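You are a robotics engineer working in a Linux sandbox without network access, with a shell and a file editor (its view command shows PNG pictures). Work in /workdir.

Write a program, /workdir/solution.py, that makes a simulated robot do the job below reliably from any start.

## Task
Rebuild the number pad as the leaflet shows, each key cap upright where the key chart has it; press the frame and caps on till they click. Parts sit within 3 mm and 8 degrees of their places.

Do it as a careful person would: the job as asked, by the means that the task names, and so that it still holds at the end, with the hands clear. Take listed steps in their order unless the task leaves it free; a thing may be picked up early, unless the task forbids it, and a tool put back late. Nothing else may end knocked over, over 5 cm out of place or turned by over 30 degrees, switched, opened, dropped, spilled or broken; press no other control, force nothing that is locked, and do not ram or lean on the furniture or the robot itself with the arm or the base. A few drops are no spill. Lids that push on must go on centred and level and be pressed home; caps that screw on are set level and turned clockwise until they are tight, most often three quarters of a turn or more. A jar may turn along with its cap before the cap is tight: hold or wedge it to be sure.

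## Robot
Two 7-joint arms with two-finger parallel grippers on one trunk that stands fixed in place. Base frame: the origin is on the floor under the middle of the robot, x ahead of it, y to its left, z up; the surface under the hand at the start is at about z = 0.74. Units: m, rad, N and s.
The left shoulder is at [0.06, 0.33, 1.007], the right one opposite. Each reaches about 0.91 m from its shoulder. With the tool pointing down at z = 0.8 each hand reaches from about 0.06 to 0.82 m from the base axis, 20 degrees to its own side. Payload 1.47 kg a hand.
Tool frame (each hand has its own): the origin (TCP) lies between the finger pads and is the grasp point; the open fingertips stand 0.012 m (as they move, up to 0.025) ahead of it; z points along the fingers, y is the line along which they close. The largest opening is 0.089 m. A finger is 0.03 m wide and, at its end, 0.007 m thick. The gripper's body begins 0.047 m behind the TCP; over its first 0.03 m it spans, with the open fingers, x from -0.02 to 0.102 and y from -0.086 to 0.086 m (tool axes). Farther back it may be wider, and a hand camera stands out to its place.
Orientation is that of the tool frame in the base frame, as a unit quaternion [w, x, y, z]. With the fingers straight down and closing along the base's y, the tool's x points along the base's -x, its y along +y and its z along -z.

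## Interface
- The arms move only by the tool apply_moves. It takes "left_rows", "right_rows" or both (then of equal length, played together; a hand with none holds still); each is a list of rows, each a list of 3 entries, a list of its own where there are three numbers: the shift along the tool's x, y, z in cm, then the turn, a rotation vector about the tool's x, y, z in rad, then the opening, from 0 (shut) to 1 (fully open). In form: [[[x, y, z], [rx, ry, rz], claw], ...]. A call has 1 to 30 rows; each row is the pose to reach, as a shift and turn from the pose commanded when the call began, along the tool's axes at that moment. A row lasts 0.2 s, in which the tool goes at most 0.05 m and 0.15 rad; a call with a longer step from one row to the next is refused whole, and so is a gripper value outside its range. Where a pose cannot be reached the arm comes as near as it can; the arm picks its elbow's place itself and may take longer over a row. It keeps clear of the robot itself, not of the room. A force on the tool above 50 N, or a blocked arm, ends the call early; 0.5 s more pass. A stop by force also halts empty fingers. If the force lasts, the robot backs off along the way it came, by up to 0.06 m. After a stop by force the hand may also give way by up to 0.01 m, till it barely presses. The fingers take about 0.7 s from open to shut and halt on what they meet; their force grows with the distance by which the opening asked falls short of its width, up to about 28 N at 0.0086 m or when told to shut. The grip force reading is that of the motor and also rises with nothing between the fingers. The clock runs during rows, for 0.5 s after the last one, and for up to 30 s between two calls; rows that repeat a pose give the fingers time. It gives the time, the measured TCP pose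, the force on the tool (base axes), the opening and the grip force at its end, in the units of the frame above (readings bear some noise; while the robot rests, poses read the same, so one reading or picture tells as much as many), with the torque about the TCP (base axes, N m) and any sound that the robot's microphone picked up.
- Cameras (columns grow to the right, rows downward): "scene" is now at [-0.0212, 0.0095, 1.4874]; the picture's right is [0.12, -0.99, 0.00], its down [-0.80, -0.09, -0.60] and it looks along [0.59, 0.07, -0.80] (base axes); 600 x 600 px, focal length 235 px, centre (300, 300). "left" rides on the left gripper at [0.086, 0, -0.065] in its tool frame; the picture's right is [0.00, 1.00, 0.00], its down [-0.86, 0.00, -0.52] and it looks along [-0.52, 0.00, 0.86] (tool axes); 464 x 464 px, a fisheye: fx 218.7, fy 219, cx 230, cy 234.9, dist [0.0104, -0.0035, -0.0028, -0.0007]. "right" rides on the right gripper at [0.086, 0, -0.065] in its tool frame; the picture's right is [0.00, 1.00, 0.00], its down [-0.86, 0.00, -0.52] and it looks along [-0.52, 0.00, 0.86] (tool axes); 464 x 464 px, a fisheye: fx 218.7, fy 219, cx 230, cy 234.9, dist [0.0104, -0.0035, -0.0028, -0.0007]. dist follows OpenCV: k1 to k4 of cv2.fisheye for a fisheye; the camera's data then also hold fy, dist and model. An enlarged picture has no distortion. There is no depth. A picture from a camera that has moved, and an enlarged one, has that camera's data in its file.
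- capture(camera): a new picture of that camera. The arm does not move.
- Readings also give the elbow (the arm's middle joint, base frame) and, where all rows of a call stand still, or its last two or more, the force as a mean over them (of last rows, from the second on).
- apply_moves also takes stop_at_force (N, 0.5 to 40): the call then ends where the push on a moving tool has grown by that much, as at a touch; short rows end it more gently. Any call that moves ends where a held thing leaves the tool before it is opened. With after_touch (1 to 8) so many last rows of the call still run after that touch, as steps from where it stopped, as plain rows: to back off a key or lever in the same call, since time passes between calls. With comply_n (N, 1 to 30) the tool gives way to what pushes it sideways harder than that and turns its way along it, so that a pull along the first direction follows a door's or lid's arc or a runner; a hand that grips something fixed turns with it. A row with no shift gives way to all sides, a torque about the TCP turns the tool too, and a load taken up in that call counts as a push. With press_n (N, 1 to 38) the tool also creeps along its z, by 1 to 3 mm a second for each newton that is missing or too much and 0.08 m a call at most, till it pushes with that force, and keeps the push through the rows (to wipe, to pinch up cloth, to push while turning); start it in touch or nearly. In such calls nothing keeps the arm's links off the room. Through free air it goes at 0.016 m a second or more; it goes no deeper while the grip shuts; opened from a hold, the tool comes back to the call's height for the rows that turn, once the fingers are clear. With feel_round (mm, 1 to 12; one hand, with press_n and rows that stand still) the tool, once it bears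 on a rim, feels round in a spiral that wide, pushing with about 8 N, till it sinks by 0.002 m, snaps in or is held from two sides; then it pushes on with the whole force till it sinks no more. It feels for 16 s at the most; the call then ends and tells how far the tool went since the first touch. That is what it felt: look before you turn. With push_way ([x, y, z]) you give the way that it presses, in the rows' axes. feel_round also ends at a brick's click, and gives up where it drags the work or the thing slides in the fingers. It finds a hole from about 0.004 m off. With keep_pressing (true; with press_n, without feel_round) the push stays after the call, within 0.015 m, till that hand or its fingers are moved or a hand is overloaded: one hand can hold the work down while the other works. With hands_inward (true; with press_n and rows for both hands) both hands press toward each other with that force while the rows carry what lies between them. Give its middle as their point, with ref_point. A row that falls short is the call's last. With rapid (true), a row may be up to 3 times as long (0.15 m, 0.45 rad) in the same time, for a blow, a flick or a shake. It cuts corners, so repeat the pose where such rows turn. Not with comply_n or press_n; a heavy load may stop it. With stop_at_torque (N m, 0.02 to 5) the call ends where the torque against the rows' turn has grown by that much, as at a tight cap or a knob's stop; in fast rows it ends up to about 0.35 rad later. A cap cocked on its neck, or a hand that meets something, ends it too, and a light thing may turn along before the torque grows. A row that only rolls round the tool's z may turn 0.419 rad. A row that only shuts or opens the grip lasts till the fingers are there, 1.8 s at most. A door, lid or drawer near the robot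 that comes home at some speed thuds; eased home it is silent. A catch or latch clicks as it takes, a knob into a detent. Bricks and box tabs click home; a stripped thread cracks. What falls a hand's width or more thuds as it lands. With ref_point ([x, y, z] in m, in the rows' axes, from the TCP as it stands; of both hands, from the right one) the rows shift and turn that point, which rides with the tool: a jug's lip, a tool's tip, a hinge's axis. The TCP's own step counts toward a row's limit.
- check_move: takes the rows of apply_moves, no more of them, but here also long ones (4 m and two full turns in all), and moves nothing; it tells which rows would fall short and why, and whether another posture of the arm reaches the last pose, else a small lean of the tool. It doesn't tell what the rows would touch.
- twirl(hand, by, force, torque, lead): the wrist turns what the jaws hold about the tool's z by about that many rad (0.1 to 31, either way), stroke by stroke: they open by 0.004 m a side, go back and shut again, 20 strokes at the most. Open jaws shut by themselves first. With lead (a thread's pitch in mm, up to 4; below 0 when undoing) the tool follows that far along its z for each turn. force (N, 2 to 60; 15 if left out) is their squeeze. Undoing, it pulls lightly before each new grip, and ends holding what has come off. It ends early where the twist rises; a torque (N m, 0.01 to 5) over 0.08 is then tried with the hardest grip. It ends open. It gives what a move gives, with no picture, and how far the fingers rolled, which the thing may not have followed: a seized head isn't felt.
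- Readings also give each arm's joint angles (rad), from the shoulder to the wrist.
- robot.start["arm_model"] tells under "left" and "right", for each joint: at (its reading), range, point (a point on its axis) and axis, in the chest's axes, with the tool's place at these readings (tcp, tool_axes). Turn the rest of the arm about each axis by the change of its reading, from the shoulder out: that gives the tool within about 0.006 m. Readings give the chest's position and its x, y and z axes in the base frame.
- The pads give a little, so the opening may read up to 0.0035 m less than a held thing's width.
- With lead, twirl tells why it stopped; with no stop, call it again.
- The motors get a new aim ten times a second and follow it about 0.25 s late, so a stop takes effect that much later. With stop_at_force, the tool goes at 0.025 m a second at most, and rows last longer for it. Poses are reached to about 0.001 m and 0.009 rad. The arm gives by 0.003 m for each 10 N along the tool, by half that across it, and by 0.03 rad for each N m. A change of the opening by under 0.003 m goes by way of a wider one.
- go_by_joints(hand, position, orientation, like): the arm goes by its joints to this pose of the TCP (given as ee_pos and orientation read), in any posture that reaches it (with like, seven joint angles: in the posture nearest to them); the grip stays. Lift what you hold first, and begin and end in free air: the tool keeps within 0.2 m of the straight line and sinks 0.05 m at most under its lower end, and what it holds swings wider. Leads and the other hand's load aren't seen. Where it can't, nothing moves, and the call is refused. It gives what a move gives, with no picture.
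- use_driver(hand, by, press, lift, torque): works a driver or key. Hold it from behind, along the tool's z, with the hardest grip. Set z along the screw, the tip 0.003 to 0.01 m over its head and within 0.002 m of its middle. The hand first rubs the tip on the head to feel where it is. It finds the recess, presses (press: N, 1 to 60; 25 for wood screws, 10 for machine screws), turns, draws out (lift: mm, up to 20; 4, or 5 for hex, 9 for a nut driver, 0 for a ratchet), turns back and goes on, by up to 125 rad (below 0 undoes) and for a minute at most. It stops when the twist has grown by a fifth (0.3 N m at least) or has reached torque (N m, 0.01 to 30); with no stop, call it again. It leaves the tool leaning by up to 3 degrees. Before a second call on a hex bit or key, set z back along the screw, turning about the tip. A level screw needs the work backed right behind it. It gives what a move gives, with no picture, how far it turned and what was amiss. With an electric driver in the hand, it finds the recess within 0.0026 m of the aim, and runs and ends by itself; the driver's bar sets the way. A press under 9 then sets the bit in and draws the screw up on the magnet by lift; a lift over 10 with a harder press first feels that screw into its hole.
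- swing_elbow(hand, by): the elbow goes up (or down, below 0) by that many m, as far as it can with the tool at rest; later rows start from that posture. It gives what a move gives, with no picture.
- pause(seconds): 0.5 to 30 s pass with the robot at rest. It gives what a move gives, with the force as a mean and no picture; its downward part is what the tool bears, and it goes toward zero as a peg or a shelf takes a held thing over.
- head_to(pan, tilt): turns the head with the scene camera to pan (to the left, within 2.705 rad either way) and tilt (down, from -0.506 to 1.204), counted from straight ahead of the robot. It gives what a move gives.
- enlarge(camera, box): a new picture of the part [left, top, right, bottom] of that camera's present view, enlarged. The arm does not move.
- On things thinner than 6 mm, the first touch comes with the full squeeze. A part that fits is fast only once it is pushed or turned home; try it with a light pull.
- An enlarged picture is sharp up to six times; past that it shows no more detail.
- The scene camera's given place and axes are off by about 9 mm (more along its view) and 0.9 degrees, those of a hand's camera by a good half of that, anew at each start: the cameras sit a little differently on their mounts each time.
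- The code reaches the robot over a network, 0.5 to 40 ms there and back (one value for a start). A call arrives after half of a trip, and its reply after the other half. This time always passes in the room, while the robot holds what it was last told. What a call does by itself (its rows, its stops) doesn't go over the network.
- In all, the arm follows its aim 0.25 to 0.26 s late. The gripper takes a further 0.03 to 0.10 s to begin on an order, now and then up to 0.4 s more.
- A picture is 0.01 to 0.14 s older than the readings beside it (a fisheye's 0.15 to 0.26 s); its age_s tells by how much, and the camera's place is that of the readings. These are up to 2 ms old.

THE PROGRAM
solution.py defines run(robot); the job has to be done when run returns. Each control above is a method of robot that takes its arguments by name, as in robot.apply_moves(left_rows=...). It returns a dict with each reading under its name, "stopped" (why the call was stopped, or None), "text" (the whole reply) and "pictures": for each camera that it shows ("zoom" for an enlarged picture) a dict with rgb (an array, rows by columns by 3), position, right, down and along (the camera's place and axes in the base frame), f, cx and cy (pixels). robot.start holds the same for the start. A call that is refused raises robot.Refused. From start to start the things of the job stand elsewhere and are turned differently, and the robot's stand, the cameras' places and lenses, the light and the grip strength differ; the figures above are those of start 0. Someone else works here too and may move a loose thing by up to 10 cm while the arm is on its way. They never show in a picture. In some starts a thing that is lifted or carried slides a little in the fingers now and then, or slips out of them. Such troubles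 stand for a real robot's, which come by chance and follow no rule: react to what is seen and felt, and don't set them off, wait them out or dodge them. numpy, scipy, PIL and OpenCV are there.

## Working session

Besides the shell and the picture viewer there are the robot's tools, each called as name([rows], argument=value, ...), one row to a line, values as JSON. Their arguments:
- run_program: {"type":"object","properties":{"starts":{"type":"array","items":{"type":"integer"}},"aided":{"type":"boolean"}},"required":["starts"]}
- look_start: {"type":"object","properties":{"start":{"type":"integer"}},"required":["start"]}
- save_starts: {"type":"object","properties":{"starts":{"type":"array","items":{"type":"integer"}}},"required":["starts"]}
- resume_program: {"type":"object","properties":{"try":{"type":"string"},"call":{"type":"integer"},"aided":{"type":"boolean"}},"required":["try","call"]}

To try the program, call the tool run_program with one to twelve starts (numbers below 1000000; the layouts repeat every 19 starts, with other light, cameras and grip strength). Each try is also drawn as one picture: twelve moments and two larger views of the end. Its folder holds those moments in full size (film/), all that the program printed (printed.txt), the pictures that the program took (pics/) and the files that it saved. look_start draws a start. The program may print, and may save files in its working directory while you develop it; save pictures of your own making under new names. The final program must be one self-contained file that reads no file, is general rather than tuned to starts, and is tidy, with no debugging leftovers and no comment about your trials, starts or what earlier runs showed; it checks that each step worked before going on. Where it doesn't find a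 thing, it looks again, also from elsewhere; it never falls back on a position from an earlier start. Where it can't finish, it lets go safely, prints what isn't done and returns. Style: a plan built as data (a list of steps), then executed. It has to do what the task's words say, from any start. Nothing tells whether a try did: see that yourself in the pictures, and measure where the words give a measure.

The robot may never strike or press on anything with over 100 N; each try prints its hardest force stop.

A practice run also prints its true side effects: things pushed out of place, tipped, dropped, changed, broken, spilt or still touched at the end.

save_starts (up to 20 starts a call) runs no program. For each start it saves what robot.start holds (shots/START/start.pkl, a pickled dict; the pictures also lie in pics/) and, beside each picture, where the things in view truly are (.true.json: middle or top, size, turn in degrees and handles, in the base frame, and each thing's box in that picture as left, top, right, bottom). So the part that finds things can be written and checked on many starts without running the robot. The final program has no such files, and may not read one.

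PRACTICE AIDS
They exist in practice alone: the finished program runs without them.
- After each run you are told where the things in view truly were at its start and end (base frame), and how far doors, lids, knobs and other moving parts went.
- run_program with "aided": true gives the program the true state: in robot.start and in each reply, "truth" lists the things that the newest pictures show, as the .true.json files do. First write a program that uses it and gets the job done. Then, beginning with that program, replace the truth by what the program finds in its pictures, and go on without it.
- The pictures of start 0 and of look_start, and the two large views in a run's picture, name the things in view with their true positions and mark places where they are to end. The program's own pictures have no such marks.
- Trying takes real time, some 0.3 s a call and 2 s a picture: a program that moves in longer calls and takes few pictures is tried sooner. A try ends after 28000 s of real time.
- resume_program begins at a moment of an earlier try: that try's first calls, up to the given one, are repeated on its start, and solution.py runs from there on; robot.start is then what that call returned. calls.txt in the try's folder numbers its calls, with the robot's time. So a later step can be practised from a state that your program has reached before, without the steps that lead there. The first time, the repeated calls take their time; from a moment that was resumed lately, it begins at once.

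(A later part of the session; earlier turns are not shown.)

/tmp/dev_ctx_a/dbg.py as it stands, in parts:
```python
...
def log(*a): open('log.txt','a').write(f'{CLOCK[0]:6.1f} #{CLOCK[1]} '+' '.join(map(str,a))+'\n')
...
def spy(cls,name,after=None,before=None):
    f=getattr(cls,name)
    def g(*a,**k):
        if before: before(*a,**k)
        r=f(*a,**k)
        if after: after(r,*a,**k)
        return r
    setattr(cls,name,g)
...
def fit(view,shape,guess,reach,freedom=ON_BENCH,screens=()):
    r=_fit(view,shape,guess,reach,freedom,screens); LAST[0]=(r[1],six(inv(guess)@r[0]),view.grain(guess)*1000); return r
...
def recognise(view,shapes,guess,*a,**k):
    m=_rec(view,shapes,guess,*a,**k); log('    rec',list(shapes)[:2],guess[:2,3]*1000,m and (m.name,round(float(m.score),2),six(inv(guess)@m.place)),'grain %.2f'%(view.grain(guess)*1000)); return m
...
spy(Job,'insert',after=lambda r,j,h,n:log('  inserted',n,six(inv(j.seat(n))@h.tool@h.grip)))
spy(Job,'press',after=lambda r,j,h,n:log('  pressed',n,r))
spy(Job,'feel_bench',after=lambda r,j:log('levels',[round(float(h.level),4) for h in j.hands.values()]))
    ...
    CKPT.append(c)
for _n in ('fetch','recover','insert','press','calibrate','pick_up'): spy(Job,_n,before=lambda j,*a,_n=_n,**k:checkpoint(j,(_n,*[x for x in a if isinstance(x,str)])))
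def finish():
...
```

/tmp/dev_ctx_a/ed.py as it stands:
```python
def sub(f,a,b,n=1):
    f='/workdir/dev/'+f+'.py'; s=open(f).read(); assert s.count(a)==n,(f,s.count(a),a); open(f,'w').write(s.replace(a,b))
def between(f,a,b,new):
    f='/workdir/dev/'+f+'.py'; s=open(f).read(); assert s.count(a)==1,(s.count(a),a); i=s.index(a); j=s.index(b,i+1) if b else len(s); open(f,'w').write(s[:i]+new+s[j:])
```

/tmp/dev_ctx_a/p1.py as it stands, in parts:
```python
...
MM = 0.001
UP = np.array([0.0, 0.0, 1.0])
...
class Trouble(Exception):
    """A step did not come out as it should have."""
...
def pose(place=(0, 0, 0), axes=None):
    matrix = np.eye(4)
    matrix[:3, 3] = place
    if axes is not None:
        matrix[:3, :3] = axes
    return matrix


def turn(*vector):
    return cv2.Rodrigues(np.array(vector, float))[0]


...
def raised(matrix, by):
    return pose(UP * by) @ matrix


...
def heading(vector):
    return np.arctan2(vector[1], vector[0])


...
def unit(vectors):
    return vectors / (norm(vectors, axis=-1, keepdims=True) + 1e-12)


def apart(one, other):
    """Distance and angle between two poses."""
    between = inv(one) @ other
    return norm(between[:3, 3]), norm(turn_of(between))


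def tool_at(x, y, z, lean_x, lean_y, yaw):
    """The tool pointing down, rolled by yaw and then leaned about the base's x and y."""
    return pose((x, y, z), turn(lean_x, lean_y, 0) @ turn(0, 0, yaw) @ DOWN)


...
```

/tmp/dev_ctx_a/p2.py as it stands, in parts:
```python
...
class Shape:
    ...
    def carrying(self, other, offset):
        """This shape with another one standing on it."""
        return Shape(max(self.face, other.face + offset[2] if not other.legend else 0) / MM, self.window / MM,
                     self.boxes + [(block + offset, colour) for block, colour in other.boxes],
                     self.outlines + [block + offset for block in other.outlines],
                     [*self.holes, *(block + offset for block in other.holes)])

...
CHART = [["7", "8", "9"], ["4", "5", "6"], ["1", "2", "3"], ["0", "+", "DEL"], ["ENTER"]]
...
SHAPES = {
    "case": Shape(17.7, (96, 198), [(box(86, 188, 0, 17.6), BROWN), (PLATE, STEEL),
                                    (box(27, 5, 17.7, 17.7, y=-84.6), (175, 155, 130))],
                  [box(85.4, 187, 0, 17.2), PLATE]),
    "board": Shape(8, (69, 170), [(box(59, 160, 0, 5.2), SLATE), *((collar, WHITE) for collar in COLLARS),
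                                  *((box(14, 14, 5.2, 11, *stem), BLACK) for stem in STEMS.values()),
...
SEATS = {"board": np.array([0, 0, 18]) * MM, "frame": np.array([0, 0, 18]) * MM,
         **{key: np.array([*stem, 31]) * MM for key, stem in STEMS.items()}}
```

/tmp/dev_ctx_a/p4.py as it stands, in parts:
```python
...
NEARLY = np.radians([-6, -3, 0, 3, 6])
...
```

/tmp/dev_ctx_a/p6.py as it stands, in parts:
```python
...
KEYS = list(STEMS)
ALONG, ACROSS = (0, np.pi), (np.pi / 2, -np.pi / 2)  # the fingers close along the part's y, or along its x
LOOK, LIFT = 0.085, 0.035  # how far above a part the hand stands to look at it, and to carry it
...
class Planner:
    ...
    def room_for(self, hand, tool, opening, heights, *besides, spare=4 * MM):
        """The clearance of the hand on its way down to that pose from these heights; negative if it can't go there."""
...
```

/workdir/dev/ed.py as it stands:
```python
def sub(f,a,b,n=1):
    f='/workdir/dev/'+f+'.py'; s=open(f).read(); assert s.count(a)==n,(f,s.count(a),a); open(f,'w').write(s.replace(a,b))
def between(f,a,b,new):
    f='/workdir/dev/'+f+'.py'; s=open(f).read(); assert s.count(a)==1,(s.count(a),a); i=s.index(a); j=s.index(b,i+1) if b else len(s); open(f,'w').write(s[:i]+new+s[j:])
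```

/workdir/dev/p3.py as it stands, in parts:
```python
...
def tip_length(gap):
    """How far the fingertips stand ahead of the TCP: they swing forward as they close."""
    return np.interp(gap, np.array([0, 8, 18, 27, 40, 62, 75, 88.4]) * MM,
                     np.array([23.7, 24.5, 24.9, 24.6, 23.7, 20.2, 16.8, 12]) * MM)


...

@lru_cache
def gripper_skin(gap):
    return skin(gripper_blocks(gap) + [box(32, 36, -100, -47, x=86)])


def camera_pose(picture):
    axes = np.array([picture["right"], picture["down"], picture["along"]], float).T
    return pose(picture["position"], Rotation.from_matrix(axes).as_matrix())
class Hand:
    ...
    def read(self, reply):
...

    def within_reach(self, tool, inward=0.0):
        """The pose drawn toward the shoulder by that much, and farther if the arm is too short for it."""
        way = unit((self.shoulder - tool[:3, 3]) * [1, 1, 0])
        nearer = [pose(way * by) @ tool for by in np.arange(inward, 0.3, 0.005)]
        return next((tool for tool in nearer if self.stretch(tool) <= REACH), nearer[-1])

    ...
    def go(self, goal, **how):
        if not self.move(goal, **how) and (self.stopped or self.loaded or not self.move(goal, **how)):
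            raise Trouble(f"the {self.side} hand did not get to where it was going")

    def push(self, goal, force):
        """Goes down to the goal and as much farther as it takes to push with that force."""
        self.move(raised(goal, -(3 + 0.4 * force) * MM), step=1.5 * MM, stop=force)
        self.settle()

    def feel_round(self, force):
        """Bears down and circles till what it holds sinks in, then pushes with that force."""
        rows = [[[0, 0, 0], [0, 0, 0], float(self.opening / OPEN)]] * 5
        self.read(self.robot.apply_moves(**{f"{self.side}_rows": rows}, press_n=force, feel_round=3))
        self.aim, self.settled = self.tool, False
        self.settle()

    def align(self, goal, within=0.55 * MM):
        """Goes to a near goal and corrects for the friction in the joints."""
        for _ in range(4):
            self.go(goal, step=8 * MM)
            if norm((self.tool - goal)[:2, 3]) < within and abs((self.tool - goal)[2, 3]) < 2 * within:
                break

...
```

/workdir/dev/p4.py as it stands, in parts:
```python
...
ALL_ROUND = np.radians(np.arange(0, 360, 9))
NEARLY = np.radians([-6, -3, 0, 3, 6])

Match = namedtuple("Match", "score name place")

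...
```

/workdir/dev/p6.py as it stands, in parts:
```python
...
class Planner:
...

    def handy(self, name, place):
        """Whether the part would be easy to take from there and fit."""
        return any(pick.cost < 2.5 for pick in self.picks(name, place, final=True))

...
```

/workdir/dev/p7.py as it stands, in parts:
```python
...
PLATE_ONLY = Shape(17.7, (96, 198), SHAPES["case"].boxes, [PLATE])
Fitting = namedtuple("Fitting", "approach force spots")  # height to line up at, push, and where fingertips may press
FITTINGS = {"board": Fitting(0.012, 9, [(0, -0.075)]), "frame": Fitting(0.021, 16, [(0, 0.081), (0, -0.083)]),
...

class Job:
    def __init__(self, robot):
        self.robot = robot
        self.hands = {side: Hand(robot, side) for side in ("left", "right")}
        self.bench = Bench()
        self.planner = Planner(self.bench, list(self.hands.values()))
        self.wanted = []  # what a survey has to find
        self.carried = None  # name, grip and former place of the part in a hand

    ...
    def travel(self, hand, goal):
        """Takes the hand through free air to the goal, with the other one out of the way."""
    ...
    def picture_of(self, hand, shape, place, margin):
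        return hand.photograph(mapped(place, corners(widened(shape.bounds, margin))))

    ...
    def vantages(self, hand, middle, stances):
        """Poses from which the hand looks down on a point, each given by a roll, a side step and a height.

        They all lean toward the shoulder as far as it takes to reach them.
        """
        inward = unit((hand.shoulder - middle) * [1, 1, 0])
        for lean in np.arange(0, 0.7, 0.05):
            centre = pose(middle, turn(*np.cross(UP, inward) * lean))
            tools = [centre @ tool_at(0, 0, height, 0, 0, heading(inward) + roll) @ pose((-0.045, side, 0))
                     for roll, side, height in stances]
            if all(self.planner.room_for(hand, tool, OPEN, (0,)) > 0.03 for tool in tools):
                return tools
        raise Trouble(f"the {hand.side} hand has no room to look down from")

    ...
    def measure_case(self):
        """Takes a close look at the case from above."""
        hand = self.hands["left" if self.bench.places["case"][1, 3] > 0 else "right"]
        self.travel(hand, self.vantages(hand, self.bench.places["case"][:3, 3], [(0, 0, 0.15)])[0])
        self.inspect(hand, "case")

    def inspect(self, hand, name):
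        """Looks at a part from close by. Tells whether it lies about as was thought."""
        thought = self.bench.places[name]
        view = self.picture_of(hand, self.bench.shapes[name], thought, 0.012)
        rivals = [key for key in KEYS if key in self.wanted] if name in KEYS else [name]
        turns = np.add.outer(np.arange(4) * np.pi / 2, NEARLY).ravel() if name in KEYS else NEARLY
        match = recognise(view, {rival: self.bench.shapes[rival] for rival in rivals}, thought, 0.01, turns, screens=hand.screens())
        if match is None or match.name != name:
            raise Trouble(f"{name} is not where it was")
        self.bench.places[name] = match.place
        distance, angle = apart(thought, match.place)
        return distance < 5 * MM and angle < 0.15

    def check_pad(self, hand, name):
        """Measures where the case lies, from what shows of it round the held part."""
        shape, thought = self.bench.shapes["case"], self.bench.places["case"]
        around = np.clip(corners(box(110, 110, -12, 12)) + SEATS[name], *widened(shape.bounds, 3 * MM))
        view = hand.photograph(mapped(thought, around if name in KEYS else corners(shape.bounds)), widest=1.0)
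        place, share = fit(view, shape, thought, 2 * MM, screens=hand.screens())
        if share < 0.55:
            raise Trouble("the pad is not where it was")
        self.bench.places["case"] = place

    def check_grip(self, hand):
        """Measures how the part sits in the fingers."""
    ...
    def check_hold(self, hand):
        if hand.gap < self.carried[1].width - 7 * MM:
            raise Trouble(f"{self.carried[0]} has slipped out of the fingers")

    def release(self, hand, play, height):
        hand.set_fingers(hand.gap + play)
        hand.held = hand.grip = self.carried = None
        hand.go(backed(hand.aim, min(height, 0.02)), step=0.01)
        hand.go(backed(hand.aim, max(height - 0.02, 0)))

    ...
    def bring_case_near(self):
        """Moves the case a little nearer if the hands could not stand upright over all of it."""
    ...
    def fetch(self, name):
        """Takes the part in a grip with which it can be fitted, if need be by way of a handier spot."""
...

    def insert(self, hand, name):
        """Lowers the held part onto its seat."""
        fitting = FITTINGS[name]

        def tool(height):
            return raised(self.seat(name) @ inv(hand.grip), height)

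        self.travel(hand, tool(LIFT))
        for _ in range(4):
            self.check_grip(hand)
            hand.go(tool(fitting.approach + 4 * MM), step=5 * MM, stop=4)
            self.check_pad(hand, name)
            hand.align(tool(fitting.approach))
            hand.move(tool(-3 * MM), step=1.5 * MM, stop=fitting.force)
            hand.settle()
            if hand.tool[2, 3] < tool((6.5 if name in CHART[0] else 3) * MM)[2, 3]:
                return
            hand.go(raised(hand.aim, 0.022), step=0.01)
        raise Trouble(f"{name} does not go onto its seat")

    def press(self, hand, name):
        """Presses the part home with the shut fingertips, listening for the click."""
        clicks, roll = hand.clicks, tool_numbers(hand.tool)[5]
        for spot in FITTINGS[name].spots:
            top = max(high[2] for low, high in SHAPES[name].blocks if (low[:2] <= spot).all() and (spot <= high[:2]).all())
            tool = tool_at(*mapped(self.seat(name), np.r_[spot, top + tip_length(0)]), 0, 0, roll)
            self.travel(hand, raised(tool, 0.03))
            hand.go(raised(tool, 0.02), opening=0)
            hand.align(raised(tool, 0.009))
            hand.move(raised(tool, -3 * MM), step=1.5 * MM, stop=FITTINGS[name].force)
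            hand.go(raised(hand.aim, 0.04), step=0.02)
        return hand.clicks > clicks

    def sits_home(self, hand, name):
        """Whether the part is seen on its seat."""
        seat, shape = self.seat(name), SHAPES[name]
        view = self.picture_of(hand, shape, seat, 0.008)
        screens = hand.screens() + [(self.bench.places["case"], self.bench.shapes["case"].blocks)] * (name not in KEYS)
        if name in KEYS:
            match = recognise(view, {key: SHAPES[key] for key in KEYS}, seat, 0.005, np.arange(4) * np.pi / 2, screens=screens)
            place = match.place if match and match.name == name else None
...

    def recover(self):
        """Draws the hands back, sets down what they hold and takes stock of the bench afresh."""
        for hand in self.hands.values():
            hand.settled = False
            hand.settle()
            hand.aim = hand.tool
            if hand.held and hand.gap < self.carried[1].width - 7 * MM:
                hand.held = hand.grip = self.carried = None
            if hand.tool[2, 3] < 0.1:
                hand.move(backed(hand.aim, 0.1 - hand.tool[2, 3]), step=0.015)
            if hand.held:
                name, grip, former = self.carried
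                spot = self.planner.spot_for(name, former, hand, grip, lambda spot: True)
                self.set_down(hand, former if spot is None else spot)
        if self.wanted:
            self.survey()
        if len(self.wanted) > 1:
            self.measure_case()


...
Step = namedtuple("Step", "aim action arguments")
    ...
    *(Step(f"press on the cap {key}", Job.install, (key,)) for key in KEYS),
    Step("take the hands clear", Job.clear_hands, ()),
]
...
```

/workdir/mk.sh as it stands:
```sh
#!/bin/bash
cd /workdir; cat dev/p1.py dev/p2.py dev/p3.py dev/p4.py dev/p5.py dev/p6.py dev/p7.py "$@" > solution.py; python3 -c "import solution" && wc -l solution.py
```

resume_program(try="019_start46", call=189)

```text
start 46: the program ran to its end; ended at 330 s after 73 calls; force stops 0; side effects: none; picture: runs/023_start46/film.png
truly, at the start (base frame, m): keypad case middle [0.596, 0.04, 0.753], turned -90.0 degrees; switch board middle [0.61, 0.159, 0.746], turned -87.0 degrees; top frame middle [0.605, 0.343, 0.752], turned 87.0 degrees; key cap middle [0.413, 0.071, 0.746], turned -119.0 degrees; key cap middle [0.464, -0.029, 0.746], turned -85.0 degrees; key cap middle [0.442, 0.14, 0.746], turned 133.0 degrees; key cap middle [0.736, 0.162, 0.746], turned -148.0 degrees; key cap middle [0.513, -0.072, 0.746], turned -56.0 degrees; key cap middle [0.711, -0.145, 0.746], turned 166.0 degrees; key cap middle [0.733, -0.013, 0.746], turned 88.0 degrees; key cap middle [0.611, -0.032, 0.746], turned 79.0 degrees; key cap middle [0.589, -0.08, 0.746], turned 160.0 degrees; key cap middle [0.661, -0.049, 0.746], turned 159.0 degrees; key cap middle [0.498, 0.122, 0.746], turned -34.0 degrees; key cap middle [0.464, -0.204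, 0.746], turned -155.0 degrees; scrap tray middle [0.586, 0.448, 0.75], turned -90.0 degrees
truly, at the end (base frame, m): keypad case middle [0.596, 0.04, 0.753], turned -90.0 degrees; switch board middle [0.596, 0.04, 0.763], turned -90.0 degrees; top frame middle [0.596, 0.04, 0.771], turned -90.0 degrees; key cap middle [0.413, 0.071, 0.746], turned -119.0 degrees; key cap middle [0.464, -0.029, 0.746], turned -85.0 degrees; key cap middle [0.442, 0.14, 0.746], turned 133.0 degrees; key cap middle [0.736, 0.162, 0.746], turned -148.0 degrees; key cap middle [0.513, -0.072, 0.746], turned -56.0 degrees; key cap middle [0.711, -0.145, 0.746], turned 166.0 degrees; key cap middle [0.611, -0.032, 0.746], turned 79.0 degrees; key cap middle [0.72, 0.028, 0.746], turned -162.0 degrees; key cap middle [0.589, -0.08, 0.746], turned 160.0 degrees; key cap middle [0.661, -0.049, 0.746], turned 159.0 degrees; key cap middle [0.498, 0.122, 0.746], turned -34.0 degrees; key cap middle [0.464, -0.204, 0.746], turned -155.0 degrees; key chart middle [0.854, -0.175, 0.873], turned -94.0 degrees
aligned [ 0.4  0.2 21.1  0.1  0.4  0.2]
pushed [-0.2  0.7  5.4  0.2 -0.1  0.1] 0
2 (0, 0.081) [ 0.6 -0.3  6.1] 0
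2 (0, -0.083) [ 0.4 -0.5  6.3] 0
2 (0.037, 0) [-0.  -0.1  6.2] 0
16 (0, 0.081) [ 0.9 -0.1  0.3] 0
16 (0, -0.083) [0.4 0.1 0.5] 1
16 (0.037, 0) [-0.   0.3  0.6] 1
25 (0, 0.081) [ 0.  -0.1 -0.1] 1
25 (0, -0.083) [ 0.1 -0.4  0.4] 1
25 (0.037, 0) [ 0.3 -0.4  0.4] 1
```

```bash
cd /workdir && cat > /tmp/f.py <<'EOF'
import sys; sys.path.insert(0,'/workdir/dev')
from ed import *
s=open('/workdir/dev/p2.py').read()
s+='''

@lru_cache
def pad_with(names):
    """The case with these parts fitted to it."""
    return pad_with(names[:-1]).carrying(SHAPES[names[-1]], SEATS[names[-1]]) if names else SHAPES["case"]
'''
open('/workdir/dev/p2.py','w').write(s)
between('p7','Fitting = namedtuple','class Job','''
# How a part is fitted: the height to line it up at, the push, how far short of its seat the fingers may have to
# leave it, and where the fingertips press it home.
Fitting = namedtuple("Fitting", "approach force short spots")
FITTINGS = {"board": Fitting(0.012, 9, 3 * MM, []), "frame": Fitting(0.021, 16, 3.3 * MM, [(0, 0.081), (0, -0.083)]),
            **{key: Fitting(0.015, 9, (6.5 if key in CHART[0] else 3) * MM, [(0, 0)]) for key in KEYS}}


''')
sub('p7','''        self.carried = None  # name''','''        self.fitted = []
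        self.clicks_before = {}  # how many clicks had been heard when work on a part began
        self.carried = None  # name''')
sub('p7','''        self.inspect(hand, "case")
''','''        self.inspect(hand, "case")
        return hand
''')
sub('p7','''            raise Trouble("the pad is not where it was")
        self.bench.places["case"] = place
''','''            raise Trouble("the pad is not where it was")
        if name != "board":  # which hides too much of the case for an exact measure
            self.bench.places["case"] = place
''')
between('p7','    def insert(','    def recover(','''    def insert(self, hand, name):
        """Lowers the held part onto its seat, feeling for the way in if it catches."""
        fitting = FITTINGS[name]

        def tool(height):
            return raised(self.seat(name) @ inv(hand.grip), height)

        def seated():
            self.check_hold(hand)
            return hand.tool[2, 3] < tool(fitting.short)[2, 3]

        self.travel(hand, tool(LIFT))
        for attempt in range(4):
            self.check_grip(hand)
            hand.go(tool(fitting.approach + 4 * MM), step=5 * MM, stop=4)
            self.check_pad(hand, name)
            hand.align(tool(fitting.approach))
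            self.check_hold(hand)
            hand.push(tool(0), fitting.force)
            if not seated() and (attempt or name not in KEYS):
                hand.feel_round(fitting.force)
            if seated():
                return
            hand.go(raised(hand.aim, 0.022), step=0.01)
        raise Trouble(f"{name} does not go onto its seat")

    def note_fitted(self, name, fitted):
        source, target = (self.wanted, self.fitted) if fitted else (self.fitted, self.wanted)
        source.remove(name)
        target.append(name)
        self.bench.shapes["case"] = pad_with(tuple(self.fitted))

    def clicked(self, name):
        """Whether the part has been heard to click, if it is one that does."""
        clicks = sum(hand.clicks for hand in self.hands.values())
        return clicks > self.clicks_before.setdefault(name, clicks) or not FITTINGS[name].spots

    def press(self, name, force):
        """Presses the part home with the shut fingertips."""
        for spot in FITTINGS[name].spots:
            top = max(high[2] for low, high in SHAPES[name].blocks if ((low[:2] <= spot) & (spot <= high[:2])).all())
            hand, tool = self.planner.presser(self.seat(name) @ pose((*spot, top)))
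            self.travel(hand, raised(tool, 0.03))
            hand.go(raised(tool, 0.02), opening=0)
            hand.align(raised(tool, 0.01))
            hand.push(tool, force)
            hand.go(raised(hand.aim, 0.04), step=0.02)

    def sits_home(self, hand, name):
        """Whether the part is seen on its seat."""
        seat, shape = self.seat(name), SHAPES[name]
        view = self.picture_of(hand, shape, seat, 0.008)
        screens = hand.screens() + [(self.bench.places["case"], self.bench.shapes["case"].blocks)] * (name not in KEYS)
        if name in KEYS:
            match = recognise(view, {key: SHAPES[key] for key in KEYS}, seat, 0.005, SQUARELY, screens=screens)
            place = match.place if match and match.name == name else None
        else:
            place, share = fit(view, shape, seat, 3 * MM, screens=screens)
            place = place if share > 0.55 else None
        return place is not None and apart(place, seat)[0] < 2.2 * MM and apart(place, seat)[1] < np.radians(7.5)

    def secure(self, name):
        """Presses the part till it clicks, harder each time, and looks whether it sits on its seat."""
        for attempt in range(3):
            if not self.clicked(name):
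                self.press(name, FITTINGS[name].force * (1 + attempt / 2))
            hand = min(self.hands.values(), key=lambda hand: hand.resting)
            if attempt or name not in KEYS or norm((hand.tool - self.seat(name))[:2, 3]) > 0.03:
                hand = self.measure_case()
            else:
                self.travel(hand, hand.within_reach(raised(hand.aim, 0.13 - hand.aim[2, 3])))
            if self.sits_home(hand, name) and (self.clicked(name) or attempt == 2):
                return
        if name == "board" or not self.clicked(name):
            self.note_fitted(name, False)
        raise Trouble(f"{name} does not sit home")

    def install(self, name):
        """Fetches a part, fits it to the pad and makes sure that it is home."""
        self.clicked(name)
        if name not in self.fitted:
            self.bring_case_near()
            hand = self.fetch(name)
            self.insert(hand, name)
            self.note_fitted(name, True)
            self.release(hand, 5 * MM if name in KEYS else 9 * MM, 0.03)
        self.secure(name)

    def check_all(self):
        """Looks the finished pad over."""
        hand = self.measure_case()
        amiss = [name for name in ["frame", *KEYS] if not self.sits_home(hand, name)]
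        if amiss:
            raise Trouble(f"{', '.join(amiss)} not seen in place")

''')
sub('p7','''    Step("take the hands clear"''','''    Step("check the finished pad", Job.check_all, ()),
    Step("take the hands clear"''')
sub('p7','''        turns = np.add.outer(np.arange(4) * np.pi / 2, NEARLY).ravel() if name in KEYS else NEARLY
''','''        turns = SQUARELY if name in KEYS else NEARLY
''')
sub('p4','''NEARLY = np.radians([-6, -3, 0, 3, 6])
''','''NEARLY = np.radians([-6, -3, 0, 3, 6])
SQUARELY = np.radians(np.add.outer([0, 90, 180, 270], [-6, 0, 6])).ravel()
''')
sub('p6','''    def handy(self''','''    def presser(self, spot):
        """A hand, and the pose in which its shut fingertips rest on that spot of the pad."""
        for lean in (0, 0.1, 0.2):
            options = [(hand, pose(spot[:3, 3], turn(*np.cross(UP, hand.inward(spot[:3, 3])) * lean))
                        @ tool_at(0, 0, tip_length(0), 0, 0, heading(spot[:, 0]) + yaw))
                       for hand in self.hands for yaw in ALONG]
            for hand, tool in sorted(options, key=lambda option: option[0].resting * 4 + apart(option[0].tool, option[1])[1]):
                if self.room_for(hand, tool, 0, (0, 0.04), "case") > 0:
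                    return hand, tool
        raise Trouble("no hand can press there")

    def handy(self''')
sub('p3','''    def within_reach(self, tool, inward=0.0):
        """The pose drawn toward the shoulder by that much, and farther if the arm is too short for it."""
        way = unit((self.shoulder - tool[:3, 3]) * [1, 1, 0])
        nearer = [pose(way * by) @ tool for by in np.arange(inward, 0.3, 0.005)]
''','''    def inward(self, point):
        """The level direction from the point toward the shoulder."""
        return unit((self.shoulder - point) * [1, 1, 0])

    def within_reach(self, tool, inward=0.0):
        """The pose drawn toward the shoulder by that much, and farther if the arm is too short for it."""
        nearer = [pose(self.inward(tool[:3, 3]) * by) @ tool for by in np.arange(inward, 0.3, 0.005)]
''')
sub('p7','inward = unit((hand.shoulder - middle) * [1, 1, 0])','inward = hand.inward(middle)')
sub('dbg',"spy(Job,'press',after=lambda r,j,h,n:log('  pressed',n,r))","spy(Job,'press',after=lambda r,j,n,f:log('  pressed',n,f,j.clicked(n)))\nspy(Hand,'feel_round',after=lambda r,h,f:log('  felt round'))")
sub('dbg',"'pick_up'): spy","'pick_up','secure'): spy")
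EOF
python3 /tmp/f.py && ./mk.sh dev/dbg.py
```

```text
1403 solution.py
```

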